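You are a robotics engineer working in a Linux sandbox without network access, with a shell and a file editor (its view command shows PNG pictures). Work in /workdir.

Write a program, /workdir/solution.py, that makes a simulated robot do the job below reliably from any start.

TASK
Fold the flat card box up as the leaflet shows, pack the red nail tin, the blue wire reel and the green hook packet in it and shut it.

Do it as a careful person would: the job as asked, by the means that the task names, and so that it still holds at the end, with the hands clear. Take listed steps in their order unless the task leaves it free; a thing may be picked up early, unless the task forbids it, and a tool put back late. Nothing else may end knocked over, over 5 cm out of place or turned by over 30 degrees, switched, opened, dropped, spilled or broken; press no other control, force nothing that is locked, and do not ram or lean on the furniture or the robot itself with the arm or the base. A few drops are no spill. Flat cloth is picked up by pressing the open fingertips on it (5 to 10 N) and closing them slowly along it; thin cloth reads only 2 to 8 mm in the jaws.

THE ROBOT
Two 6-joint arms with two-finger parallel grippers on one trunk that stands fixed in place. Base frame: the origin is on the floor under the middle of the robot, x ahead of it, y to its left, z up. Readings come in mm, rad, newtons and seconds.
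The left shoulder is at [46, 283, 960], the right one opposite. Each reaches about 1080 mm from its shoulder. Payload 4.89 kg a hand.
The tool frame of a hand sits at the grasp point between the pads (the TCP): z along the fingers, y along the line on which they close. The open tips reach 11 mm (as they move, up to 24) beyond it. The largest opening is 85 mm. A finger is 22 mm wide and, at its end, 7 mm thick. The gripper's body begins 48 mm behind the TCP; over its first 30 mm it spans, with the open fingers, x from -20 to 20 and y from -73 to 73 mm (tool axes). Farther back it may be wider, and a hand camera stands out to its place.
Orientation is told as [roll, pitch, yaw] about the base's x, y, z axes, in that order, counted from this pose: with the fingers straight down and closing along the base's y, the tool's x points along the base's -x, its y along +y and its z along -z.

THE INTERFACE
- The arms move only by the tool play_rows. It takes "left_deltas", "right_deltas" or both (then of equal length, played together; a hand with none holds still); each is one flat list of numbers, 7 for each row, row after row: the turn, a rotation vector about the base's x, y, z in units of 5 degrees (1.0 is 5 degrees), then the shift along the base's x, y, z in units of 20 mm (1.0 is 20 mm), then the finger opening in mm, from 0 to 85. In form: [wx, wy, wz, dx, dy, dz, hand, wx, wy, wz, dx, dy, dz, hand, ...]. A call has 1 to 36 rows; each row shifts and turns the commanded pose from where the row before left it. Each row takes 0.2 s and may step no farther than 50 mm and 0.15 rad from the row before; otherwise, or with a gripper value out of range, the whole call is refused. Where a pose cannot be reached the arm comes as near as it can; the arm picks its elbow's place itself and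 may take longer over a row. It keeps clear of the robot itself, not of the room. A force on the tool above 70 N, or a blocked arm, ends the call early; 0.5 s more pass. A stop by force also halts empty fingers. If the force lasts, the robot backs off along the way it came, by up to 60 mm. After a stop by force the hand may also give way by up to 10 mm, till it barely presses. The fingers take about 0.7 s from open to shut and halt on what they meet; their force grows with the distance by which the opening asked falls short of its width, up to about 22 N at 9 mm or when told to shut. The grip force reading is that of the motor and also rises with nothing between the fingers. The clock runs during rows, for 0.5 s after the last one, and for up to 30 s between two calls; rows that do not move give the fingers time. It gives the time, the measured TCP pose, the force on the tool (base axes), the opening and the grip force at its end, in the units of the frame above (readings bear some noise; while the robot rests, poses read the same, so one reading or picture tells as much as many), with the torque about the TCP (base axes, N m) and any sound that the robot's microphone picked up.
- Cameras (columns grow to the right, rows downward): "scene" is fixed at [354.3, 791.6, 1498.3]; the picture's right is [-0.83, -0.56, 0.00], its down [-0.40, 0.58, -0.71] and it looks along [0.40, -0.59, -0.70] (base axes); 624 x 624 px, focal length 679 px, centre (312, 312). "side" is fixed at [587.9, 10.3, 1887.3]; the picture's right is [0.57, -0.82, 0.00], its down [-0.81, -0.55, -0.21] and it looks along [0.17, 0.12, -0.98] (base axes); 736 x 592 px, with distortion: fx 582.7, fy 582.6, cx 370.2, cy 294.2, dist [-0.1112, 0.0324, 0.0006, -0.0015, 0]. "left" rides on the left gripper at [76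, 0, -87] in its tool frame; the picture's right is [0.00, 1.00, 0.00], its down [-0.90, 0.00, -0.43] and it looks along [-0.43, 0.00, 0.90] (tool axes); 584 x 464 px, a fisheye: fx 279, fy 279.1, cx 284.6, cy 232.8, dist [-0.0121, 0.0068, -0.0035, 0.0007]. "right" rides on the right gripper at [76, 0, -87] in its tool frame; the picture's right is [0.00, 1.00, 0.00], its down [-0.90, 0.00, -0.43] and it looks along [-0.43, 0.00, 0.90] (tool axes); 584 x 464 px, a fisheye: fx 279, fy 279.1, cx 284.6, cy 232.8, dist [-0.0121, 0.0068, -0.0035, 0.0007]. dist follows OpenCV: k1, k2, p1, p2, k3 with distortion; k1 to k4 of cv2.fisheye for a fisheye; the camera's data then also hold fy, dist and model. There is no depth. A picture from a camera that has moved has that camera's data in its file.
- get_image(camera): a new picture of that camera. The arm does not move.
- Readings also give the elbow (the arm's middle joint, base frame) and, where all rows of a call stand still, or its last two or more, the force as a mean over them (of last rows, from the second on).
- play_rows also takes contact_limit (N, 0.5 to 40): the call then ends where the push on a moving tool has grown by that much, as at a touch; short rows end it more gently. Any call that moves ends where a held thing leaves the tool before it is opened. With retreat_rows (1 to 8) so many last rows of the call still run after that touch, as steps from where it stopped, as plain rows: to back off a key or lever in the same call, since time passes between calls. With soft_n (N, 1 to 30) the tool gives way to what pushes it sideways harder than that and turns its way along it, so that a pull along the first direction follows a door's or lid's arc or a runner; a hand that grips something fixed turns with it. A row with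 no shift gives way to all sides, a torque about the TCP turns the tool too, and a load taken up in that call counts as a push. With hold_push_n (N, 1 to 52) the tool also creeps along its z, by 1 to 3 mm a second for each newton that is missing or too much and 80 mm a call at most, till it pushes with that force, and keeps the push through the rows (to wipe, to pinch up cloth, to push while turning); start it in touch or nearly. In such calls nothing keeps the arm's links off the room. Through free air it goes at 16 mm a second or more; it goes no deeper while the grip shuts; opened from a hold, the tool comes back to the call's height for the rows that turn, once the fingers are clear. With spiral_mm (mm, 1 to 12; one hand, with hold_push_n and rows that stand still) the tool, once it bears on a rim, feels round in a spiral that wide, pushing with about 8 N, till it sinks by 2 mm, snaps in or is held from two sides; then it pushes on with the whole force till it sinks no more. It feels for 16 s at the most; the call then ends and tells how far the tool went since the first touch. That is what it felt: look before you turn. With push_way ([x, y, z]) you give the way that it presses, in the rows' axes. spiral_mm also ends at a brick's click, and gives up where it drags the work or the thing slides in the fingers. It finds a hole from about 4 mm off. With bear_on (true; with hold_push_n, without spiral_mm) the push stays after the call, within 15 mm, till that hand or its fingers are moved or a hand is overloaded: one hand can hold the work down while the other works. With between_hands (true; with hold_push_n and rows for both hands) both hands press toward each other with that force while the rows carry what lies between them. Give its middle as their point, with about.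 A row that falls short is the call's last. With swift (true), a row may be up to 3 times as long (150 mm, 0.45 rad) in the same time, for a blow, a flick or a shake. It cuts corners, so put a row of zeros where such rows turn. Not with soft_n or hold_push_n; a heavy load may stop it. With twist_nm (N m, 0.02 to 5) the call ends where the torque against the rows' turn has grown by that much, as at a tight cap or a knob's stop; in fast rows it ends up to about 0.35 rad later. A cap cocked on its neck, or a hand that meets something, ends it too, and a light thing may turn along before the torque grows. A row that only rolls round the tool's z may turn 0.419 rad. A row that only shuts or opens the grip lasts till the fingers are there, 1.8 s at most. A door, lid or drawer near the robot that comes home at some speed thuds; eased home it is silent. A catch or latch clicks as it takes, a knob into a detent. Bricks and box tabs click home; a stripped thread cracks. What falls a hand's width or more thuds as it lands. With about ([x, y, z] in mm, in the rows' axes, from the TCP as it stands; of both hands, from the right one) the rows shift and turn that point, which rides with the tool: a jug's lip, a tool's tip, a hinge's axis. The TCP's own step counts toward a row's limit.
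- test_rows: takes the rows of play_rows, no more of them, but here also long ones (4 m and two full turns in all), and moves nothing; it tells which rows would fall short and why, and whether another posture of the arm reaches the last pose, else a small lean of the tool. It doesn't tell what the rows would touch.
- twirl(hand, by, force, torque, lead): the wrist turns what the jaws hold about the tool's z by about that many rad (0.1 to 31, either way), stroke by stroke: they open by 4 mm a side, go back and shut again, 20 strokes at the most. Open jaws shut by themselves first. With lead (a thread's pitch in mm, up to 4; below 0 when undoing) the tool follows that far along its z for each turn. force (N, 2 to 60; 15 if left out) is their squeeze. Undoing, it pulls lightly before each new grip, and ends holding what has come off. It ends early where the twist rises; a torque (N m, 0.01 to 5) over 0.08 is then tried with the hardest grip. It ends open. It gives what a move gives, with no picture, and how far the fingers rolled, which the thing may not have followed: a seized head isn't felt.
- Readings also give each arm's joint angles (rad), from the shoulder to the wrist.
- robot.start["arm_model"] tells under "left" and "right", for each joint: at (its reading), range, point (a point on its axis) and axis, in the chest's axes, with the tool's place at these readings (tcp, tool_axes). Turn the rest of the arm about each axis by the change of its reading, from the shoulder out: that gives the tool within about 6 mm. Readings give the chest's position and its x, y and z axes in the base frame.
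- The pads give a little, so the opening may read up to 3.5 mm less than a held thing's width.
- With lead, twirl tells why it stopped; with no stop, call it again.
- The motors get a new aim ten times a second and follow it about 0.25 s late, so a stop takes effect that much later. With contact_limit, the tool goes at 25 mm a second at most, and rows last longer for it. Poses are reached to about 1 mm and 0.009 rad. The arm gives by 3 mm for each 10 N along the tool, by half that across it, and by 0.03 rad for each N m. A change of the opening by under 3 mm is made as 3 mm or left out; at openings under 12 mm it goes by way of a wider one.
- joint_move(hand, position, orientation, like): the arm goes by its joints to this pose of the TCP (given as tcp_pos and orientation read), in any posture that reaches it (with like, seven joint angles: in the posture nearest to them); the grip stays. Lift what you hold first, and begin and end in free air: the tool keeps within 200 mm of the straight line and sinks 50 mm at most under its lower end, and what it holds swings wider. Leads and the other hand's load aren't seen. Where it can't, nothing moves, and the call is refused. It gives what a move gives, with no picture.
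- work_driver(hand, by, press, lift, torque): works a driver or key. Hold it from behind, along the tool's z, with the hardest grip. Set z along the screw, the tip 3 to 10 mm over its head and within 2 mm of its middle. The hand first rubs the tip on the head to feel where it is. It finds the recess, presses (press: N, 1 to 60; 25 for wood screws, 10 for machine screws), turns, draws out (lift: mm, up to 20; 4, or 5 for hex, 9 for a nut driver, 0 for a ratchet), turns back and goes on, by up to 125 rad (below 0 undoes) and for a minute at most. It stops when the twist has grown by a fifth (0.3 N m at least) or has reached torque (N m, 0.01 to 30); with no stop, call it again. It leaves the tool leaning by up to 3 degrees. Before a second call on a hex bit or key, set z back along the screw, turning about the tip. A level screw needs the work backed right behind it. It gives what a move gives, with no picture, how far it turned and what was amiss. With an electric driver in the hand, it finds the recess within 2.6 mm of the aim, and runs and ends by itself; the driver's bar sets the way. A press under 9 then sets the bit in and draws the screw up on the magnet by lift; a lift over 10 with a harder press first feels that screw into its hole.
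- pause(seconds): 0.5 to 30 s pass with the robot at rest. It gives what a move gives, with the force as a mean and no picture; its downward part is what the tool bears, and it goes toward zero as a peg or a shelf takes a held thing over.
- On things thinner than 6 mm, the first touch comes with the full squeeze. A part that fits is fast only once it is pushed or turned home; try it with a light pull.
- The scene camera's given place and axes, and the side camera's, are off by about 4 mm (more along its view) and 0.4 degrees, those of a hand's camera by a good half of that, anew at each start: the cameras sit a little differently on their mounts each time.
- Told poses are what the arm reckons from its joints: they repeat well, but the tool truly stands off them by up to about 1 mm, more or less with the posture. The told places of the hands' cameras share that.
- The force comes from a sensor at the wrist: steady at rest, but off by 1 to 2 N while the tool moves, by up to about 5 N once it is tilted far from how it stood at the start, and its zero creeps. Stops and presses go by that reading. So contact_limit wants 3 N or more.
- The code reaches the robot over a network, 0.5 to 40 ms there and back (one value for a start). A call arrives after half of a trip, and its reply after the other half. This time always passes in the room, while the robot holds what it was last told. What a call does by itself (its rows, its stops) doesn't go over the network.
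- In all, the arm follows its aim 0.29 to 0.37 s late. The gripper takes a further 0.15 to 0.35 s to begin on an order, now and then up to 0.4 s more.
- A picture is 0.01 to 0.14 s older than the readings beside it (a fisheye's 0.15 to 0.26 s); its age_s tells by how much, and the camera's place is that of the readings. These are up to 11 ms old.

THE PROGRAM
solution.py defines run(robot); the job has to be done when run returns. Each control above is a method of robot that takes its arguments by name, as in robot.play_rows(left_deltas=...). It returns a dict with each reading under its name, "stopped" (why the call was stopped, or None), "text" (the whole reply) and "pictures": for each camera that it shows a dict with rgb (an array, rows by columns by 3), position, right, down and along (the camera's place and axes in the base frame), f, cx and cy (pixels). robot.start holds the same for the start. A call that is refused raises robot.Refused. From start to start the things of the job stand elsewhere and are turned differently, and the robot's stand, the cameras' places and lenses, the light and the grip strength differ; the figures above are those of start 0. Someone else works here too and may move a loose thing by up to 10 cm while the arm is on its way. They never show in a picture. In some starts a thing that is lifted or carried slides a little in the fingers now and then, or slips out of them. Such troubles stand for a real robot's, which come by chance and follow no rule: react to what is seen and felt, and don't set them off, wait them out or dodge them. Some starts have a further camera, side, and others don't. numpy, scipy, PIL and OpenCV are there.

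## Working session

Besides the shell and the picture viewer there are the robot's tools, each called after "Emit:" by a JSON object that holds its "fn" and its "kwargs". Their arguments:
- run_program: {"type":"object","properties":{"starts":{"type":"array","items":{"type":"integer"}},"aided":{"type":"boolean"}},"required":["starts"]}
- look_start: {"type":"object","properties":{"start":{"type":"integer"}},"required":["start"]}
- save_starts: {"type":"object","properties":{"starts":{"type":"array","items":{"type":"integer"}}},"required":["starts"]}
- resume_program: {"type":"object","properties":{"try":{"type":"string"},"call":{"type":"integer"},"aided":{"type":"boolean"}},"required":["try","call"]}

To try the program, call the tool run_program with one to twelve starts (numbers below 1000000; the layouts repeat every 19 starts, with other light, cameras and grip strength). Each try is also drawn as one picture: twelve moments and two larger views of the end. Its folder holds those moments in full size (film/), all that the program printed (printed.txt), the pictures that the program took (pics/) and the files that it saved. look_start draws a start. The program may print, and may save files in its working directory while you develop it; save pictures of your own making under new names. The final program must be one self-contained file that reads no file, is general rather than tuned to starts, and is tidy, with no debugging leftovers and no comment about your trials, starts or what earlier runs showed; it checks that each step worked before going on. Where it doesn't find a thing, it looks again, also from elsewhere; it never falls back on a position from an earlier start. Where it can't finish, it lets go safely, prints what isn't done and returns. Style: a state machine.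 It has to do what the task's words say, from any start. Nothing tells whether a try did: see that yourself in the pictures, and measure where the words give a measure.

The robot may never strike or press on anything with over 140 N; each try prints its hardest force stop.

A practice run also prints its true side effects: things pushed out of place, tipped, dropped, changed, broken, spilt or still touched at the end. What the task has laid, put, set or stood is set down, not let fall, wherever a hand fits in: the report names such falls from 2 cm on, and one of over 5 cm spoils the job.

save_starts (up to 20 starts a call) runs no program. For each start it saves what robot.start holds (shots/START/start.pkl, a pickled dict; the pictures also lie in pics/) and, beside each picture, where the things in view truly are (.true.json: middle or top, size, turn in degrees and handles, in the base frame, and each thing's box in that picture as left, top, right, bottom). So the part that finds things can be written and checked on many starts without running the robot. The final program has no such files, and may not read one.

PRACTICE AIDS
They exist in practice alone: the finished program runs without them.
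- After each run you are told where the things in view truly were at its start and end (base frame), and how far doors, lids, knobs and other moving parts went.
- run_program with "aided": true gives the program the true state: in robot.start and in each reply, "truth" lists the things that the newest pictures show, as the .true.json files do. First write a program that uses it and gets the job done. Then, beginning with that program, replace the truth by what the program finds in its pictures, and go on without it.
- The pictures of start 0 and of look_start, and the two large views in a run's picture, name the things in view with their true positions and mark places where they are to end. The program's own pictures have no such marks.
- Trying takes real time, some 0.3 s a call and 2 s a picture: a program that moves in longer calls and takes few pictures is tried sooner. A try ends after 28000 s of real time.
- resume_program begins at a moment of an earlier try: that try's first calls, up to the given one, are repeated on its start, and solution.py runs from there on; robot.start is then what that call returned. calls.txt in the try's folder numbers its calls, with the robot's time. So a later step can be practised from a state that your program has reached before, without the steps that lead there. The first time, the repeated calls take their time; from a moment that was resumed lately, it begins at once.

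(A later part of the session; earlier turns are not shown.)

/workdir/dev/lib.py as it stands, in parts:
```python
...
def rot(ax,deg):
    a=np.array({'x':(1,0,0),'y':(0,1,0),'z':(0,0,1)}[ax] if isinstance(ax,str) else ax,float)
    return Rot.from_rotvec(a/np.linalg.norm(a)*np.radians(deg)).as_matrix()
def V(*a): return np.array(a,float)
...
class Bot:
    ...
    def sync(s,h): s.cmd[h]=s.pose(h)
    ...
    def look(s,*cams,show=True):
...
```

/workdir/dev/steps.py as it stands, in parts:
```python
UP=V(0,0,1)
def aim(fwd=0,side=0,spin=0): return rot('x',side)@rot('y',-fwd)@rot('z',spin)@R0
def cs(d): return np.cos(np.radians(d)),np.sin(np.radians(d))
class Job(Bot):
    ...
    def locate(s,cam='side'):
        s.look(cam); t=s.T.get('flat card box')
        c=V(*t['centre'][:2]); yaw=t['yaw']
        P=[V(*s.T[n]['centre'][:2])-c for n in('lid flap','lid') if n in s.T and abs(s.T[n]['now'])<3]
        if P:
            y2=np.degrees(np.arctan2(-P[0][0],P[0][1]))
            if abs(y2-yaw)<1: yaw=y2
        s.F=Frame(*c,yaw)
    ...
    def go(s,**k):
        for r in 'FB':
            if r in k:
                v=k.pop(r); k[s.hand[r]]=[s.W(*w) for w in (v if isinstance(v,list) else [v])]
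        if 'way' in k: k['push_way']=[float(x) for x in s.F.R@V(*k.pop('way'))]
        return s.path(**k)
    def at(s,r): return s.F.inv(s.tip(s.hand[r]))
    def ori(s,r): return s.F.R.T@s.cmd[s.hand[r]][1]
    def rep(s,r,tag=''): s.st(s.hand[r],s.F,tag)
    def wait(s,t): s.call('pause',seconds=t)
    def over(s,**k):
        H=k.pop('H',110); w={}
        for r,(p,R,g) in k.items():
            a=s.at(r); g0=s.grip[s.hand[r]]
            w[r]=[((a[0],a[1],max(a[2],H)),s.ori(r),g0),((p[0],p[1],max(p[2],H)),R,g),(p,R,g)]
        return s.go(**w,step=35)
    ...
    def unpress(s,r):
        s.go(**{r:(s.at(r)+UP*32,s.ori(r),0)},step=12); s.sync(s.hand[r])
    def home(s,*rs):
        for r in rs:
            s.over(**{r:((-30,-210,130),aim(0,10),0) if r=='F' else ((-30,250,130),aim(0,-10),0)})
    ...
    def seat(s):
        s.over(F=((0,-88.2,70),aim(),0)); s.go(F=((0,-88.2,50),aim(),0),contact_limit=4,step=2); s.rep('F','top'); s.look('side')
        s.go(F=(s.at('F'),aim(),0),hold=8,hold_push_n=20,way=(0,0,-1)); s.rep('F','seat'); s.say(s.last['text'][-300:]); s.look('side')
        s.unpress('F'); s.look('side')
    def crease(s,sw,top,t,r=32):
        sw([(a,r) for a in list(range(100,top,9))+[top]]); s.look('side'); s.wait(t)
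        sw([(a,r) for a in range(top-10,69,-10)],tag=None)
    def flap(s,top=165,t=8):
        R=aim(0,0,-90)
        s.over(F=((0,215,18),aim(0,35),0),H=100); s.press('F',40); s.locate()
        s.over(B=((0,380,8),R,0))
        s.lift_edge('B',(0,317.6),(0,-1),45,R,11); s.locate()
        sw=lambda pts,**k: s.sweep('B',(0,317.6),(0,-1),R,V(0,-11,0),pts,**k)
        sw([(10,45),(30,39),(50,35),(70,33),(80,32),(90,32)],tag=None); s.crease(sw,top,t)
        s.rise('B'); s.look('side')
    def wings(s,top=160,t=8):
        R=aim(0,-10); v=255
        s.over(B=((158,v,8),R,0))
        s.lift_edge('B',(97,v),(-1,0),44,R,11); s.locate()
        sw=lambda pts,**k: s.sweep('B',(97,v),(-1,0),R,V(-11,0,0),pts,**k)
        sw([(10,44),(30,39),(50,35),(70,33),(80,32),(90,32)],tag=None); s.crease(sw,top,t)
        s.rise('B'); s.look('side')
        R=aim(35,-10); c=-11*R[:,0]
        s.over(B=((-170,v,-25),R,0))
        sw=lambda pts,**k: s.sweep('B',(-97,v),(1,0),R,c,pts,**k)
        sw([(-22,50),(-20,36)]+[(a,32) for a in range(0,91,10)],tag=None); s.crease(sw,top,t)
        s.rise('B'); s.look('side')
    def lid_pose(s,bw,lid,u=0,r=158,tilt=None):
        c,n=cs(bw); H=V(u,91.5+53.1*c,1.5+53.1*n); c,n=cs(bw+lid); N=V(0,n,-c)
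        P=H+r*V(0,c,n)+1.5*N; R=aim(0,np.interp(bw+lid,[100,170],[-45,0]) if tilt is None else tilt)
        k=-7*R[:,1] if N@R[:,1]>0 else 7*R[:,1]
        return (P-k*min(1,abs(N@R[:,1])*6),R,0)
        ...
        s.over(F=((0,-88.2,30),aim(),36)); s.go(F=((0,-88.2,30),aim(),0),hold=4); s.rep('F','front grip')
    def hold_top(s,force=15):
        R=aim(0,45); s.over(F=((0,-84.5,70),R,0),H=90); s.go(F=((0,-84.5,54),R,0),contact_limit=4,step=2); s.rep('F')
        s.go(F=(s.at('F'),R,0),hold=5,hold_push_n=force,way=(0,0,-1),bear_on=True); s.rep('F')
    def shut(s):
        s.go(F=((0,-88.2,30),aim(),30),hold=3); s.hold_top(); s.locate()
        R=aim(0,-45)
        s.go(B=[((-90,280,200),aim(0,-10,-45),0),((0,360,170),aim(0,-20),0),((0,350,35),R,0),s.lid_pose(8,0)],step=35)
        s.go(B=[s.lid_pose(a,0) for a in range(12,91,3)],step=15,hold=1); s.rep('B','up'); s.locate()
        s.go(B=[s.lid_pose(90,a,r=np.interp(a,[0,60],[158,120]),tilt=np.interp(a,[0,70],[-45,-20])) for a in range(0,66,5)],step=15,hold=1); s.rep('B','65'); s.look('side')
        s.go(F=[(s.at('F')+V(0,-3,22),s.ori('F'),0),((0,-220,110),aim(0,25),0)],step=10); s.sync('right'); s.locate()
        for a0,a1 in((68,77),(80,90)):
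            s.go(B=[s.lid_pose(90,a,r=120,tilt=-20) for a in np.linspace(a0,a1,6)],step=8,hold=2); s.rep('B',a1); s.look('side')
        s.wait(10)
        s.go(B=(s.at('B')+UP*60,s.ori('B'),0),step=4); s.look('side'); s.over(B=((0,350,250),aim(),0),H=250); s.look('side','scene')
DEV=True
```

Emit:
{"fn": "resume_program", "kwargs": {"try": "024_start5", "call": 179, "aided": true}}

```text
start 5: the program ran to its end; ended at 471 s after 23 calls; force stops 0; side effects: none; picture: runs/025_start5/film.png
truly, at the start (base frame, mm): flat card box middle [793.0, -33.0, 741.0], turned -2.0 degrees; red nail tin middle [762.0, -495.0, 751.0], turned -174.0 degrees; flat card box inside top [793.0, -31.0, 743.0], turned -2.0 degrees; blue wire reel middle [742.0, -347.0, 751.0], turned -79.0 degrees; green hook packet middle [732.0, 471.0, 751.0], turned -25.0 degrees; flat card box left front ear middle [660.0, -145.0, 741.0], turned to -0.0 degrees (shut 90.0, open 0.0); flat card box inner wall middle [786.0, -210.0, 741.0], turned to -0.0 degrees (shut 90.0, open 0.0); flat card box left lid wing middle [685.0, 207.0, 741.0], turned to 0.0 degrees (shut 90.0, open 0.0); flat card box left back ear middle [670.0, 90.0, 741.0], turned to 0.0 degrees (shut 90.0, open 0.0); flat card box wall top middle [787.0, -181.0, 741.0], turned to -0.0 degrees (shut 90.0, open 0.0); flat card box front wall middle [788.0, -151.0, 741.0], turned to -0.0 degrees (shut 90.0, open 0.0); flat card box lid middle [802.0, 198.0, 741.0], turned to 0.0 degrees (shut 90.0, open 0.0); flat card box left side middle [665.0, -28.0, 741.0], turned to -0.0 degrees (shut 90.0, open 0.0); flat card box back wall middle [798.0, 85.0, 741.0], turned to -0.0 degrees (shut 90.0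, open 0.0); flat card box lid flap middle [807.0, 307.0, 741.0], turned to 0.0 degrees (shut 90.0, open 0.0); flat card box right front ear middle [916.0, -155.0, 741.0], turned to -0.0 degrees (shut 90.0, open 0.0)
truly, at the end (base frame, mm): flat card box middle [736.0, 10.0, 741.0], turned -1.0 degrees; red nail tin middle [762.0, -495.0, 751.0], turned -174.0 degrees; flat card box inside top [736.0, 11.0, 743.0], turned -1.0 degrees; blue wire reel middle [742.0, -347.0, 751.0], turned -79.0 degrees; green hook packet middle [732.0, 471.0, 751.0], turned -25.0 degrees; flat card box wall top middle [734.0, -79.0, 795.0], turned to 85.7 degrees (shut 90.0, open 0.0); flat card box front wall middle [734.0, -82.0, 768.0], turned to 89.5 degrees (shut 90.0, open 0.0); flat card box inner wall middle [734.0, -75.0, 769.0], turned to 93.5 degrees (shut 90.0, open 0.0); flat card box left front ear middle [661.0, -77.0, 768.0], turned to 89.6 degrees (shut 90.0, open 0.0); flat card box left side middle [634.0, 12.0, 768.0], turned to 89.2 degrees (shut 90.0, open 0.0); flat card box right side middle [837.0, 8.0, 768.0], turned to 90.0 degrees (shut 90.0, open 0.0); flat card box lid middle [738.0, 116.0, 867.0], turned to 52.9 degrees (shut 90.0, open 0.0); flat card box lid flap middle [737.0, 77.0, 942.0], turned to 99.8 degrees (shut 90.0, open 0.0); flat card box right lid wing middle [831.0, 94.0, 865.0], turned to 98.1 degrees (shut 90.0, open 0.0); flat card box left lid wing middle [640.0, 97.0, 865.0], turned to 90.5 degrees (shut 90.0, open 0.0); flat card box right back ear middle [809.0, 97.0, 768.0], turned to 89.0 degrees (shut 90.0, open 0.0)
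truly, parts that move: flat card box left front ear turns from 90 (shut) to 0 (open) degrees: -0 at the start, -0 to 90 on the way, 89.6 at the end; flat card box inner wall turns from 90 (shut) to 0 (open) degrees: -0 at the start, -0 to 94.3 on the way, 93.5 at the end; flat card box left lid wing turns from 90 (shut) to 0 (open) degrees: 0 at the start, 0 to 94.9 on the way, 90.5 at the end; flat card box left back ear turns from 90 (shut) to 0 (open) degrees: 0 at the start, 0 to 90.8 on the way, 90.8 at the end; flat card box wall top turns from 90 (shut) to 0 (open) degrees: -0 at the start, -0 to 86.5 on the way, 85.7 at the end; flat card box front wall turns from 90 (shut) to 0 (open) degrees: -0 at the start, -0 to 90.4 on the way, 89.5 at the end; flat card box lid turns from 90 (shut) to 0 (open) degrees: 0 at the start, -1 to 88.2 on the way, 52.9 at the end; flat card box left side turns from 90 (shut) to 0 (open) degrees: -0 at the start, -0 to 89.2 on the way, 89.2 at the end
```

```bash
cd /workdir; ./L | sed 's/[LR]FE=[0-9.]* //g; s/[LR]S=[0-9.]* //g; s/[FI]W=[0-9.]* //g'; ./M scene 1
```

```text
/workdir/runs/025_start5
[1]    T ([736.0, 21.0, 742.0], -1.0, 0) LBE=90.8 LLW=90.5 LID=-1.0 LF=100.0 RBE=91.0 WT=86.2
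[4]  right tip [  0.1 -84.4  59.4] F [-0.2 -1.7  4.1] w 0.0 t 427.2
[5]  right tip [  0.4 -84.2  58.2] F [-3.  -1.9 13.3] w 0.0 t 429.1
[6]    T ([736.0, 21.0, 741.0], -1.0, 0) LBE=90.8 LLW=90.5 LID=-1.0 LF=100.0 RBE=91.0 WT=85.7
[8] up left tip [ -0.9  98.  207.9] F [ 1.7 -2.5 -1.9] w 0.0 t 440.2
[9]    T ([736.0, 21.0, 743.0], -1.0, 1) BW=81.5 LLW=90.5 LID=9.5 LF=100.0 RLW=98.2 WT=85.7
[10] 65 left tip [ -0.7 -14.4 106.7] F [ 1.6 -1.  -0.8] w 0.0 t 443.9
[11]    T ([736.0, 21.0, 742.0], -1.0, 0) BW=90.5 LLW=90.5 LID=63.9 LF=100.0 RLW=98.1 WT=85.7
[13]    T ([736.0, 21.0, 741.0], -1.0, 0) BW=90.5 LLW=90.5 LID=63.7 LF=100.0 RLW=98.1 WT=85.7
[14] 77 left tip [  0.1 -30.2  85.3] F [ 0.5 -0.9 -0.3] w 0.0 t 450.3
[15]    T ([736.0, 11.0, 741.0], -1.0, 0) BW=90.5 LLW=90.5 LID=74.6 LF=99.9 RLW=98.1 WT=85.7
[16] 90 left tip [  0.3 -35.3  59.5] F [ 1.4 -2.3 -0.3] w 0.0 t 452.6
[17]    T ([736.0, 10.0, 741.0], -1.0, 0) BW=90.5 LLW=90.5 LID=88.1 LF=99.8 RLW=98.1 WT=85.7
[20]    T ([736.0, 10.0, 741.0], -1.0, 0) BW=84.5 LLW=90.5 LID=67.8 LF=99.8 RLW=98.1 WT=85.7
[23]    T ([736.0, 10.0, 741.0], -1.0, 0) LLW=90.5 LID=52.9 LF=99.8 RBE=89.0 RLW=98.1 WT=85.7
['246_scene.png']
```

View /tmp/a.png

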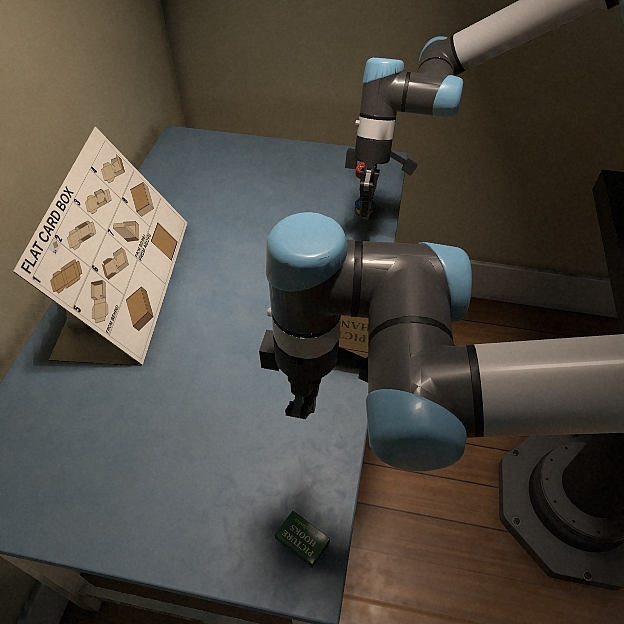

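```bash
cd /workdir; cat > dev/e3.py <<'E'
def run(robot):
    s=Job(robot); s.locate(); R=s.ori('B')
    s.go(B=(s.at('B')+V(0,-8,-4),R,0),step=2,hold=2); s.rep('B'); s.look('side')
    s.go(B=(s.at('B'),R,0),hold=10,hold_push_n=12,way=(0,0,-1)); s.rep('B'); s.look('side')
    s.go(B=(s.at('B')+UP*70,s.ori('B'),0),step=4); s.look('side'); s.over(B=((-50,500,250),aim(),0),H=250); s.look('side','scene')
E
./B; sed -n 194,197p runs/025_start5/calls.txt
```

```text
194 450.3 s get_image
195 452.6 s play_rows
196 452.6 s get_image
197 463.2 s pause
```

Emit:
{"fn": "resume_program", "kwargs": {"try": "025_start5", "call": 195, "aided": true}}

```text
start 5: the program ran to its end; ended at 467 s after 10 calls; force stops 0; side effects: none; picture: runs/026_start5/film.png
truly, at the start (base frame, mm): flat card box middle [793.0, -33.0, 741.0], turned -2.0 degrees; red nail tin middle [762.0, -495.0, 751.0], turned -174.0 degrees; flat card box inside top [793.0, -31.0, 743.0], turned -2.0 degrees; blue wire reel middle [742.0, -347.0, 751.0], turned -79.0 degrees; green hook packet middle [732.0, 471.0, 751.0], turned -25.0 degrees; flat card box left front ear middle [660.0, -145.0, 741.0], turned to -0.0 degrees (shut 90.0, open 0.0); flat card box inner wall middle [786.0, -210.0, 741.0], turned to -0.0 degrees (shut 90.0, open 0.0); flat card box left lid wing middle [685.0, 207.0, 741.0], turned to 0.0 degrees (shut 90.0, open 0.0); flat card box left back ear middle [670.0, 90.0, 741.0], turned to 0.0 degrees (shut 90.0, open 0.0); flat card box wall top middle [787.0, -181.0, 741.0], turned to -0.0 degrees (shut 90.0, open 0.0); flat card box front wall middle [788.0, -151.0, 741.0], turned to -0.0 degrees (shut 90.0, open 0.0); flat card box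 lid middle [802.0, 198.0, 741.0], turned to 0.0 degrees (shut 90.0, open 0.0); flat card box left side middle [665.0, -28.0, 741.0], turned to -0.0 degrees (shut 90.0, open 0.0); flat card box back wall middle [798.0, 85.0, 741.0], turned to -0.0 degrees (shut 90.0, open 0.0); flat card box lid flap middle [807.0, 307.0, 741.0], turned to 0.0 degrees (shut 90.0, open 0.0); flat card box right front ear middle [916.0, -155.0, 741.0], turned to -0.0 degrees (shut 90.0, open 0.0)
truly, at the end (base frame, mm): flat card box middle [736.0, 10.0, 741.0], turned -1.0 degrees; red nail tin middle [762.0, -495.0, 751.0], turned -174.0 degrees; flat card box inside top [736.0, 12.0, 743.0], turned -1.0 degrees; blue wire reel middle [742.0, -347.0, 751.0], turned -79.0 degrees; green hook packet middle [732.0, 471.0, 751.0], turned -25.0 degrees; flat card box wall top middle [734.0, -79.0, 795.0], turned to 85.7 degrees (shut 90.0, open 0.0); flat card box front wall middle [734.0, -82.0, 768.0], turned to 89.5 degrees (shut 90.0, open 0.0); flat card box inner wall middle [734.0, -75.0, 769.0], turned to 93.5 degrees (shut 90.0, open 0.0); flat card box left front ear middle [662.0, -77.0, 768.0], turned to 89.6 degrees (shut 90.0, open 0.0); flat card box left side middle [634.0, 12.0, 768.0], turned to 89.5 degrees (shut 90.0, open 0.0); flat card box right side middle [837.0, 8.0, 768.0], turned to 90.0 degrees (shut 90.0, open 0.0); flat card box lid flap middle [737.0, 74.0, 941.0], turned to 99.8 degrees (shut 90.0, open 0.0); flat card box right lid wing middle [831.0, 92.0, 865.0], turned to 98.1 degrees (shut 90.0, open 0.0); flat card box left lid wing middle [640.0, 96.0, 865.0], turned to 90.5 degrees (shut 90.0, open 0.0); flat card box lid middle [738.0, 115.0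, 866.0], turned to 54.0 degrees (shut 90.0, open 0.0); flat card box left back ear middle [665.0, 100.0, 768.0], turned to 88.5 degrees (shut 90.0, open 0.0)
truly, parts that move: flat card box left front ear turns from 90 (shut) to 0 (open) degrees: -0 at the start, -0 to 89.6 on the way, 89.6 at the end; flat card box inner wall turns from 90 (shut) to 0 (open) degrees: -0 at the start, -0 to 94.3 on the way, 93.5 at the end; flat card box left lid wing turns from 90 (shut) to 0 (open) degrees: 0 at the start, 0 to 90.5 on the way, 90.5 at the end; flat card box left back ear turns from 90 (shut) to 0 (open) degrees: 0 at the start, 0 to 90.8 on the way, 88.5 at the end; flat card box wall top turns from 90 (shut) to 0 (open) degrees: -0 at the start, -0 to 86.2 on the way, 85.7 at the end; flat card box front wall turns from 90 (shut) to 0 (open) degrees: -0 at the start, -0 to 89.9 on the way, 89.5 at the end; flat card box lid turns from 90 (shut) to 0 (open) degrees: 0 at the start, -1 to 92 on the way, 54 at the end; flat card box left side turns from 90 (shut) to 0 (open) degrees: -0 at the start, -0 to 89.5 on the way, 89.5 at the end
```

```bash
cd /workdir; ./L | sed 's/[LR]FE=[0-9.]* //g; s/[LR]S=[0-9.]* //g; s/[FI]W=[0-9.]* //g'
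```

```text
/workdir/runs/026_start5
[1]    T ([736.0, 10.0, 741.0], -1.0, 0) BW=90.5 LLW=90.5 LID=88.1 LF=99.8 RLW=98.1 WT=85.7
[2]  left tip [ -0.4 -32.4  55.3] F [-0.3 -1.4 -0.5] w 0.0 t 454.7
[3]    T ([736.0, 10.0, 741.0], -1.0, 0) BW=90.5 LLW=90.5 LID=90.2 LF=99.8 RLW=98.1 WT=85.7
[4]  left tip [ -0.  -32.1  50.3] F [-2.  -0.3 11.4] w 0.0 t 457.6
[5]    T ([736.0, 10.0, 741.0], -1.0, 0) BW=90.5 LLW=90.5 LID=92.0 LF=100.6 RLW=98.1 WT=85.7
[7]    T ([736.0, 10.0, 741.0], -1.0, 0) BW=85.0 LLW=90.5 LID=70.5 LF=99.8 RLW=98.1 WT=85.7
[10]    T ([736.0, 10.0, 741.0], -1.0, 0) LBE=88.5 LLW=90.5 LID=54.0 LF=99.8 RLW=98.1 WT=85.7
```

```bash
cd /workdir
python3 - <<'E'
s=open('dev/steps.py').read()
a=s.index("    def lid_pose(s"); b=s.index("DEV=True")
s=s[:a]+'''    def hold_top(s,force=15):
        R=aim(0,45); s.over(F=((0,-84.5,70),R,0),H=90); s.go(F=((0,-84.5,54),R,0),contact_limit=4,step=2); s.rep('F')
        s.go(F=(s.at('F'),R,0),hold=5,hold_push_n=force,way=(0,0,-1),bear_on=True); s.rep('F')
    def tilt_lid(s,top=80):
        def P(a,w,back=0):
            Q=rot('x',a); R=Q@aim(0,-27); c,n=cs(63)
            return (V(0,91.5,1.5)+Q@V(0,226.1+22*c,22*n)-back*R[:,2],R,w)
        s.over(B=P(0,40,45),H=90); s.go(B=P(0,40),step=15)
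        s.go(B=P(0,0),hold=4); s.rep('B','flap grip')
        s.go(B=[P(a,0) for a in range(4,top+1,4)],hold=1); s.rep('B'); s.look('side')
        s.go(B=[P(a,0) for a in range(top-4,31,-4)]+[P(32,36)],hold=3)
        s.go(B=P(32,36,50),step=15)
    def lid_pose(s,bw,lid=0,r=158):
        c,n=cs(bw); H=V(0,91.5+53.1*c,1.5+53.1*n); c,n=cs(bw+lid); N=V(0,n,-c)
        P=H+r*V(0,c,n)+1.5*N; R=aim(0,-45)
        if lid<=55:
            w=np.interp(lid,[0,30],[0,83]); c2=P+7*R[:,1]*np.interp(lid,[35,55],[1,0])
            return (c2+w/2*R[:,1],R,w)
        c1=V(0,93.3,np.interp(lid,[55,70],[38,45])); d=c1-P
        return ((P+c1)/2,aim(0,np.degrees(np.arctan2(d[2],d[1]))),min(85,np.linalg.norm(d)))
    def tuck_pose(s,lid,flap,out=0,h=22):
        c,n=cs(90+lid); root=V(0,91.5+173*c,54.6+173*n); c,n=cs(90+lid+flap); N=V(0,n,-c); R=aim(0,45)
        return (root+h*V(0,c,n)+(1.5+out)*N-7*R[:,1]*np.clip(-6*N@R[:,1],-1,1),R,0)
    def shut(s):
        s.hold_top(); s.locate(); s.tilt_lid(); s.look('side')
        R=aim(0,-45)
        s.go(B=[((0,370,220),aim(0,-10),0),((0,375,70),R,0),s.lid_pose(16)],step=35)
        s.go(B=[s.lid_pose(a,r=np.interp(a,[60,90],[158,70])) for a in range(18,91,3)],step=15,hold=1); s.rep('B','up'); s.locate()
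        s.go(B=[s.lid_pose(90,a,70) for a in range(0,49,4)],step=15,hold=1); s.rep('B','48'); s.look('side')
        s.go(F=[(s.at('F')+V(0,-6,20),s.ori('F'),0),((0,-150,110),aim(0,45),0)],step=10); s.sync('right'); s.locate()
        s.go(B=[s.lid_pose(90,a,70) for a in np.linspace(50,70,8)],step=8,hold=2); s.rep('B',70); s.look('side')
        s.go(F=[s.tuck_pose(70,50,15)]+[s.tuck_pose(70,g) for g in range(50,111,6)],step=8,hold=2); s.rep('F','tuck'); s.rep('B'); s.look('side')
        L=np.linspace(70,78.5,8)
        s.go(F=[s.tuck_pose(a,110) for a in L],B=[s.lid_pose(90,a,70) for a in L],hold=2); s.rep('F','in'); s.rep('B'); s.look('side')
        s.go(F=[(s.at('F')+V(0,-20,3),aim(0,45),0),((0,-200,110),aim(0,30),0)],step=8); s.look('side')
        s.go(B=[s.lid_pose(90,a,70) for a in np.linspace(80,92,8)],hold=2); s.rep('B'); s.look('side')
        s.go(B=(s.at('B')+V(0,5,60),s.ori('B'),85),step=6); s.look('side'); s.over(B=((-50,500,250),aim(),0),H=150); s.wait(20); s.look('side','scene')
'''+s[b:]
s=s.replace("sw([(-22,50),(-20,36)]+[(a,32) for a in range(0,91,10)],tag=None); s.crease(sw,top,t)","sw([(-22,50),(-20,36)]+[(a,32) for a in range(0,91,10)],tag=None); s.crease(sw,top-6,t+6,r=36)")
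open('dev/steps.py','w').write(s)
E
cat > dev/e3.py <<'E'
def run(robot):
    s=Job(robot); s.locate(); s.seat(); s.home('F'); s.unpress('B'); s.over(B=((-30,400,130),aim(0,-10),0)); s.flap(top=118,t=1); s.wings(); s.over(B=((-30,400,130),aim(0,-10),0)); s.unpress('F'); s.shut()
E
./B
```

```text
(no output)
```

Emit:
{"fn": "resume_program", "kwargs": {"try": "019_start5", "call": 114, "aided": true}}

```text
start 5: the program ran to its end; ended at 475 s after 89 calls; force stops 0; side effects: none; picture: runs/027_start5/film.png
truly, at the start (base frame, mm): flat card box middle [793.0, -33.0, 741.0], turned -2.0 degrees; red nail tin middle [762.0, -495.0, 751.0], turned -174.0 degrees; flat card box inside top [793.0, -31.0, 743.0], turned -2.0 degrees; blue wire reel middle [742.0, -347.0, 751.0], turned -79.0 degrees; green hook packet middle [732.0, 471.0, 751.0], turned -25.0 degrees; flat card box left front ear middle [660.0, -145.0, 741.0], turned to -0.0 degrees (shut 90.0, open 0.0); flat card box inner wall middle [786.0, -210.0, 741.0], turned to -0.0 degrees (shut 90.0, open 0.0); flat card box left lid wing middle [685.0, 207.0, 741.0], turned to 0.0 degrees (shut 90.0, open 0.0); flat card box left back ear middle [670.0, 90.0, 741.0], turned to 0.0 degrees (shut 90.0, open 0.0); flat card box wall top middle [787.0, -181.0, 741.0], turned to -0.0 degrees (shut 90.0, open 0.0); flat card box front wall middle [788.0, -151.0, 741.0], turned to -0.0 degrees (shut 90.0, open 0.0); flat card box lid middle [802.0, 198.0, 741.0], turned to 0.0 degrees (shut 90.0, open 0.0); flat card box left side middle [665.0, -28.0, 741.0], turned to -0.0 degrees (shut 90.0, open 0.0); flat card box back wall middle [798.0, 85.0, 741.0], turned to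 -0.0 degrees (shut 90.0, open 0.0); flat card box lid flap middle [807.0, 307.0, 741.0], turned to 0.0 degrees (shut 90.0, open 0.0); flat card box right front ear middle [916.0, -155.0, 741.0], turned to -0.0 degrees (shut 90.0, open 0.0)
truly, at the end (base frame, mm): flat card box middle [735.0, 8.0, 741.0], turned -1.0 degrees; red nail tin middle [762.0, -495.0, 751.0], turned -174.0 degrees; flat card box inside top [735.0, 9.0, 743.0], turned -1.0 degrees; blue wire reel middle [742.0, -347.0, 751.0], turned -79.0 degrees; green hook packet middle [732.0, 471.0, 751.0], turned -25.0 degrees; flat card box wall top middle [734.0, -81.0, 795.0], turned to 86.5 degrees (shut 90.0, open 0.0); flat card box front wall middle [734.0, -84.0, 768.0], turned to 89.5 degrees (shut 90.0, open 0.0); flat card box inner wall middle [734.0, -77.0, 769.0], turned to 92.7 degrees (shut 90.0, open 0.0); flat card box left front ear middle [661.0, -80.0, 768.0], turned to 89.6 degrees (shut 90.0, open 0.0); flat card box right side middle [837.0, 6.0, 768.0], turned to 90.0 degrees (shut 90.0, open 0.0); flat card box left side middle [633.0, 9.0, 768.0], turned to 89.1 degrees (shut 90.0, open 0.0); flat card box lid flap middle [736.0, 77.0, 962.0], turned to 51.7 degrees (shut 90.0, open 0.0); flat card box right lid wing middle [831.0, 92.0, 867.0], turned to 97.8 degrees (shut 90.0, open 0.0); flat card box left lid wing middle [640.0, 95.0, 867.0], turned to 91.0 degrees (shut 90.0, open 0.0); flat card box lid middle [737.0, 115.0, 867.0], turned to 51.1 degrees (shut 90.0, open 0.0); flat card box right back ear middle [809.0, 95.0, 768.0], turned to 89.0 degrees (shut 90.0, open 0.0)
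truly, parts that move: flat card box left front ear turns from 90 (shut) to 0 (open) degrees: -0 at the start, -0 to 90.1 on the way, 89.6 at the end; flat card box inner wall turns from 90 (shut) to 0 (open) degrees: -0 at the start, -0 to 101.5 on the way, 92.7 at the end; flat card box left lid wing turns from 90 (shut) to 0 (open) degrees: 0 at the start, 0 to 152.6 on the way, 91 at the end; flat card box left back ear turns from 90 (shut) to 0 (open) degrees: 0 at the start, 0 to 90.9 on the way, 89.1 at the end; flat card box wall top turns from 90 (shut) to 0 (open) degrees: -0 at the start, -0 to 86.6 on the way, 86.5 at the end; flat card box front wall turns from 90 (shut) to 0 (open) degrees: -0 at the start, -0 to 90.4 on the way, 89.5 at the end; flat card box lid turns from 90 (shut) to 0 (open) degrees: 0 at the start, -0.6 to 87 on the way, 51.1 at the end; flat card box left side turns from 90 (shut) to 0 (open) degrees: -0 at the start, -0 to 89.2 on the way, 89.1 at the end
```

```bash
cd /workdir; ./L 45 | sed 's/[LR]FE=[0-9.]* //g; s/[LR]S=[0-9.]* //g; s/[FI]W=[0-9.]* //g;s/WT=[0-9.]*//'; ./M scene 1
```

```text
/workdir/runs/027_start5
[17] table left tip [  0.5 379.   -0.6] F [-0.5 -0.5  0.2] w 0.0 t 303.1
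[18] edge left tip [  0.1 373.7  -0.5] F [-0.3  0.6 -1. ] w 0.0 t 305.5
[19] arc1 left tip [  0.2 368.9  20.3] F [-1.3 11.3  0.1] w 0.0 t 308.6
[20] arc2 left tip [  0.  351.1  39.2] F [-4.   8.4  6.4] w 0.0 t 311.1
[22]    T ([735.0, 20.0, 742.0], -1.0, 0) LBE=90.9 LF=27.4 RBE=91.2 
[24] swept left tip [ -0.1 313.1  27.4] F [-0.1  3.7 -0.2] w 0.0 t 318.2
[25]    T ([735.0, 20.0, 742.0], -1.0, 0) LBE=90.9 LF=123.0 RBE=91.1 
[29]    T ([735.0, 20.0, 742.0], -1.0, 0) LBE=90.9 LF=66.7 RBE=91.1 
[31] table left tip [157.8 251.9   0. ] F [ 0.  -0.6 -0.5] w 0.0 t 328.8
[32] edge left tip [152.7 253.2   0.2] F [ 0.5 -0.8 -1. ] w 0.0 t 331.2
[33] arc1 left tip [147.3 253.2  21.1] F [10.5 -0.3 -1.9] w 0.0 t 334.3
[34] arc2 left tip [129.9 253.1  39.1] F [ 9.4 -0.4  5.9] w 0.0 t 336.8
[36]    T ([735.0, 20.0, 742.0], -1.0, 0) LBE=90.8 LF=66.7 RBE=91.1 RLW=28.0 
[38] swept left tip [ 75.9 254.3  11.3] F [ 3.8 -1.5  2.4] w 0.0 t 344.9
[39]    T ([735.0, 21.0, 742.0], -1.0, 0) LBE=90.8 LF=66.7 RBE=91.1 RLW=164.1 
[43]    T ([735.0, 21.0, 742.0], -1.0, 0) LBE=90.8 LF=66.6 RBE=91.1 RLW=98.1 
[46] swept left tip [-80.9 253.1  12.2] F [-11.2   1.1   9. ] w 0.0 t 368.5
[47]    T ([735.0, 21.0, 742.0], -1.0, 0) LBE=90.8 LLW=149.0 LF=66.6 RBE=91.1 RLW=98.1 
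[51]    T ([736.0, 21.0, 742.0], -1.0, 0) LBE=90.8 LLW=91.3 LF=66.6 RBE=91.1 RLW=98.1 
[55]  right tip [  0.9 -84.2  59.2] F [-0.5 -1.6  4.5] w 0.0 t 396.4
[56]  right tip [  1.  -83.9  58.2] F [-2.5 -2.2 13.1] w 0.0 t 398.3
[57]    T ([736.0, 21.0, 742.0], -1.0, 0) LBE=90.8 LLW=91.3 LF=66.6 RBE=91.1 
[60] flap grip left tip [ -2.9 325.   16.5] F [ 1.3 -4.7 -0.2] w 2.9 t 403.9
[61]  left tip [ -4.1 112.9 233.5] F [-4.6  3.1  6.9] w 2.9 t 408.8
[62]    T ([735.0, 21.0, 741.0], -1.0, 0) BW=71.0 LLW=91.3 LID=13.1 LF=59.3 RLW=98.1 
[65]    T ([736.0, 20.0, 741.0], -1.0, 0) LLW=91.3 LF=63.2 RBE=91.1 RLW=98.1 
[67] up left tip [ -3.2  97.4 114.4] F [ 0.4 -1.8 -0.8] w 0.0 t 423.1
[68]    T ([736.0, 20.0, 741.0], -1.0, 0) BW=84.2 LBE=90.8 LLW=91.2 LID=8.6 LF=63.2 RBE=91.1 RLW=98.0 
[69] 48 left tip [-2.6 71.4 66.6] F [ 0.7 -1.  -0.7] w 83.6 t 426.6
[70]    T ([736.0, 20.0, 741.0], -1.0, 0) BW=90.5 LBE=90.8 LLW=91.2 LID=49.7 LF=63.2 RBE=91.1 RLW=98.0 
[72]    T ([736.0, 15.0, 741.0], -1.0, 0) BW=90.5 LBE=90.8 LLW=91.2 LID=47.7 LF=63.2 RBE=91.1 RLW=98.0 
[73] 70 left tip [-2.3 59.3 58.1] F [ 1.1 -1.1 -0.1] w 76.8 t 432.1
[74]    T ([736.0, 2.0, 741.0], -1.0, 0) BW=90.5 LBE=90.8 LLW=91.2 LID=68.1 LF=63.2 RBE=91.0 RLW=98.0 
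[75] tuck right tip [  1.6 -80.   86.9] F [-1.4 -6.7  4.2] w 0.0 t 437.0
[75]  left tip [-2.3 60.3 57. ] F [ 1.8  2.9 -2.3] w 77.1 t 437.0
[76]    T ([736.0, 16.0, 741.0], -1.0, 0) BW=86.5 LBE=90.4 LLW=91.2 LID=79.3 LF=77.7 RBE=90.9 RLW=98.0 
[77] in right tip [  2.3 -86.1  72.6] F [ -0.9 -14.5  22.9] w 0.0 t 439.8
[77]  left tip [-2.2 59.7 57.9] F [-1.6  6.6  7.3] w 76.8 t 439.8
[78]    T ([736.0, 16.0, 741.0], -1.0, 0) BW=86.4 LBE=89.3 LLW=91.1 LID=80.0 LF=76.4 RBE=89.4 RLW=97.9 
[79]    note ['stopped in row 5 (left hand): the held thing left the tool; the commanded pose is now the measured one']
[81]    T ([735.0, 15.0, 741.0], -1.0, 0) BW=90.4 LBE=90.0 LLW=91.0 LID=80.8 LF=67.1 RBE=90.0 RLW=97.8 
[82]  left tip [-2.1 55.3 51.9] F [-2.9 -1.  12.5] w 73.9 t 447.2
[83]    T ([736.0, 14.0, 741.0], -1.0, 0) BW=90.5 LBE=90.0 LLW=91.0 LID=87.0 LF=29.1 RBE=90.1 RLW=97.8 
[85]    T ([735.0, 8.0, 741.0], -1.0, 0) BW=82.8 LBE=89.1 LLW=91.0 LID=61.4 LF=51.6 RBE=89.3 RLW=97.8 
[89]    T ([735.0, 8.0, 741.0], -1.0, 0) LLW=91.0 LID=51.1 LF=51.7 RBE=89.0 RLW=97.8 
['245_scene.png']
```

View /tmp/a.png

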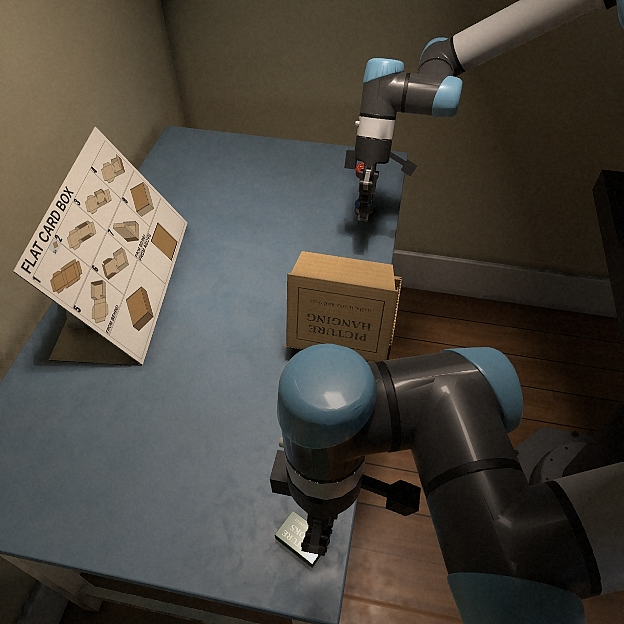

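```bash
cd /workdir && ls && cat dev/lib.py
```

```text
B
L
M
__pycache__
dev
pics
runs
shots
solution.py
start0
summ.py
import numpy as np, cv2, time, os, json, pickle
from scipy.spatial.transform import Rotation as Rot
np.set_printoptions(precision=1,suppress=True,linewidth=160)
R0=np.diag([-1.,1.,-1.])
TABLE=740.
def rpy2R(o): return Rot.from_euler('xyz',o).as_matrix()@R0
def R2rpy(R): return Rot.from_matrix(R@R0.T).as_euler('xyz')
def rot(ax,deg):
    a=np.array({'x':(1,0,0),'y':(0,1,0),'z':(0,0,1)}[ax] if isinstance(ax,str) else ax,float)
    return Rot.from_rotvec(a/np.linalg.norm(a)*np.radians(deg)).as_matrix()
def V(*a): return np.array(a,float)
def tiplen(w): return 11+np.sqrt(57.5**2-(37-(85.3-w)/2)**2)-44
class Bot:
    def __init__(s,robot):
        s.r=robot; s.last=robot.start; s.cmd={}; s.grip={}; s.T={}; s.nc=0; s.carry=False
        s.log=open('log.txt','w')
        if 'left_tcp_pos' not in s.last: s.last=robot.pause(seconds=0.5); s.nc+=1
        for h in('left','right'):
            s.sync(h); s.grip[h]=float(np.clip(s.last[h+'_width'],0,85))
            if s.grip[h]<1: s.grip[h]=0.
    def say(s,*a): print(f'[{s.nc}]',*a,file=s.log,flush=True)
    def pose(s,h): return np.array(s.last[h+'_tcp_pos'],float),rpy2R(s.last[h+'_orientation'])
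    def tip(s,h):
        p,R=s.pose(h); return p+R[:,2]*tiplen(s.last[h+'_width'])
    def force(s,h): return np.array(s.last.get(h+'_mean force',s.last[h+'_ft_force']))
    def sync(s,h): s.cmd[h]=s.pose(h)
    def notes(s):
        return [l for l in s.last['text'].split('\n') if not any(k in l for k in('_tcp_pos','_orient','_force','_torque','_width','_joint','_elbow','chest','time_s','joints allow','_mean'))]
    def call(s,name,**k):
        s.last=getattr(s.r,name)(**k); s.nc+=1
        n=[l[:110] for l in s.notes() if 'still pressing' not in l and 'stops so far' not in l and 'changed by as much' not in l]
        if n: s.say('   note',n)
        return s.last
    def look(s,*cams,show=True):
        for c in cams or ('side',):
            r=s.r.get_image(camera=c); s.nc+=1
            s.pic=r['pictures'][c]
        s.T={t['name'].replace('flat card box ',''):t for t in r.get('truth',[])}
        if show:
            b=s.T.get('flat card box')
            s.say('   T',b and (b['centre'],b['yaw'],b['tilt']),' '.join(f"{''.join(w[0] for w in n.split()).upper() if n!='lid' else 'LID'}={t['now']}" for n,t in sorted(s.T.items()) if abs(t.get('now',0))>0.9))
        return s.pic
    def path(s,step=40,turn=0.13,hold=0,**k):
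        """left/right: list of (tip position, R, opening); lists of equal length are played together."""
        tg={h:k.pop(h) for h in('left','right') if h in k}
        tg={h:(v if isinstance(v,list) else [v]) for h,v in tg.items()}
        cur={h:(s.cmd[h][0]+s.cmd[h][1][:,2]*tiplen(s.grip[h]),s.cmd[h][1],s.grip[h]) for h in tg}
        prev={h:s.cmd[h] for h in tg}; rows={h:[] for h in tg}; leg=[]
        for i in range(max(map(len,tg.values()))):
            nx={h:tg[h][min(i,len(tg[h])-1)] for h in tg}
            N=1
            for h,(p,R,g) in nx.items():
                N=max(N,int(np.ceil(np.linalg.norm(V(*p)-cur[h][0])/step-1e-6)),int(np.ceil(Rot.from_matrix(R@cur[h][1].T).magnitude()/turn-1e-6)))
            leg+=[i]*N
            for h,(p,R,g) in nx.items():
                p0,Ra,g0=cur[h]; w=Rot.from_matrix(R@Ra.T).as_rotvec()
                for j in range(1,N+1):
                    f=j/N; Rj=Rot.from_rotvec(w*f).as_matrix()@Ra; gj=g0+(g-g0)*f
                    pj=p0+(V(*p)-p0)*f-Rj[:,2]*tiplen(gj)
                    rows[h].append([*(w/N/np.radians(5)),*((pj-prev[h][0])/20),g]); prev[h]=(pj,Rj)
                cur[h]=(V(*p),R,g)
        for h in tg: rows[h]+=[[0]*6+[cur[h][2]]]*hold
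        N=len(rows[h]); bad=False
        s.devcheck(rows)
        for i in range(0,N,36):
            s.call('play_rows',**{h+'_deltas':[float(x) for r in rows[h][i:i+36] for x in r] for h in rows},**k)
            bad=s.last['stopped'] or 'out of reach' in s.last['text']
            if bad: break
        for h in tg:
            s.cmd[h]=prev[h]; s.grip[h]=cur[h][2]
            if bad or 'hold_push_n' in k or 'soft_n' in k: s.sync(h)
        if bad and 'held thing left' in str(bad) and not s.carry:
            import re
            j=leg[min(i+int(re.search(r'row (\d+)',s.last['text']).group(1))-1,len(leg)-1)]
            for h in tg: s.grip[h]=float(np.clip(s.last[h+'_width'],0,85)) if s.grip[h] else 0
            return s.path(step,turn,hold,**{h:v[min(j,len(v)-1):] for h,v in tg.items()},**k)
        return s.last
    def devcheck(s,rows):
        import sys
        if '/workdir/dev' not in sys.path: sys.path.insert(0,'/workdir/dev')
        import geo
        P={h:s.cmd[h] for h in s.cmd}; g=dict(s.grip); worst=(999,0); q={h:np.array(s.last[h+'_joint angles'])[geo.J] for h in P}; S={}
        N=len(next(iter(rows.values())))
        for i in range(N):
            for h in rows:
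                r=np.array(rows[h][i]); P[h]=(P[h][0]+r[3:6]*20,Rot.from_rotvec(r[:3]*np.radians(5)).as_matrix()@P[h][1]); g[h]=r[6]
            if i%2 and i<N-1: continue
            for h in P:
                if h in rows or h not in S:
                    H,A,q[h],e=geo.arm_spheres(h,*P[h],g[h],q[h]); S[h]=np.vstack([H,A])
            worst=min(worst,(geo.gap(S['left'],S['right']),i))
        if worst[0]<12: s.say('   GAP %.0f in row %d'%worst)
    def st(s,h,F=None,tag=''):
        p=s.tip(h); f=s.force(h)
        if F is not None: p=F.inv(p); f=F.R.T@f
        s.say(tag,h,'tip',p,'F',f,'w',s.last[h+'_width'],'t',s.last['time_s'])
class Frame:
    def __init__(s,x,y,yaw): s.o=V(x,y,TABLE); s.yaw=yaw; s.R=rot('z',yaw)
    def __call__(s,u,v,z): return s.o+s.R@V(u,v,z)
    def inv(s,p): return s.R.T@(p-s.o)
```

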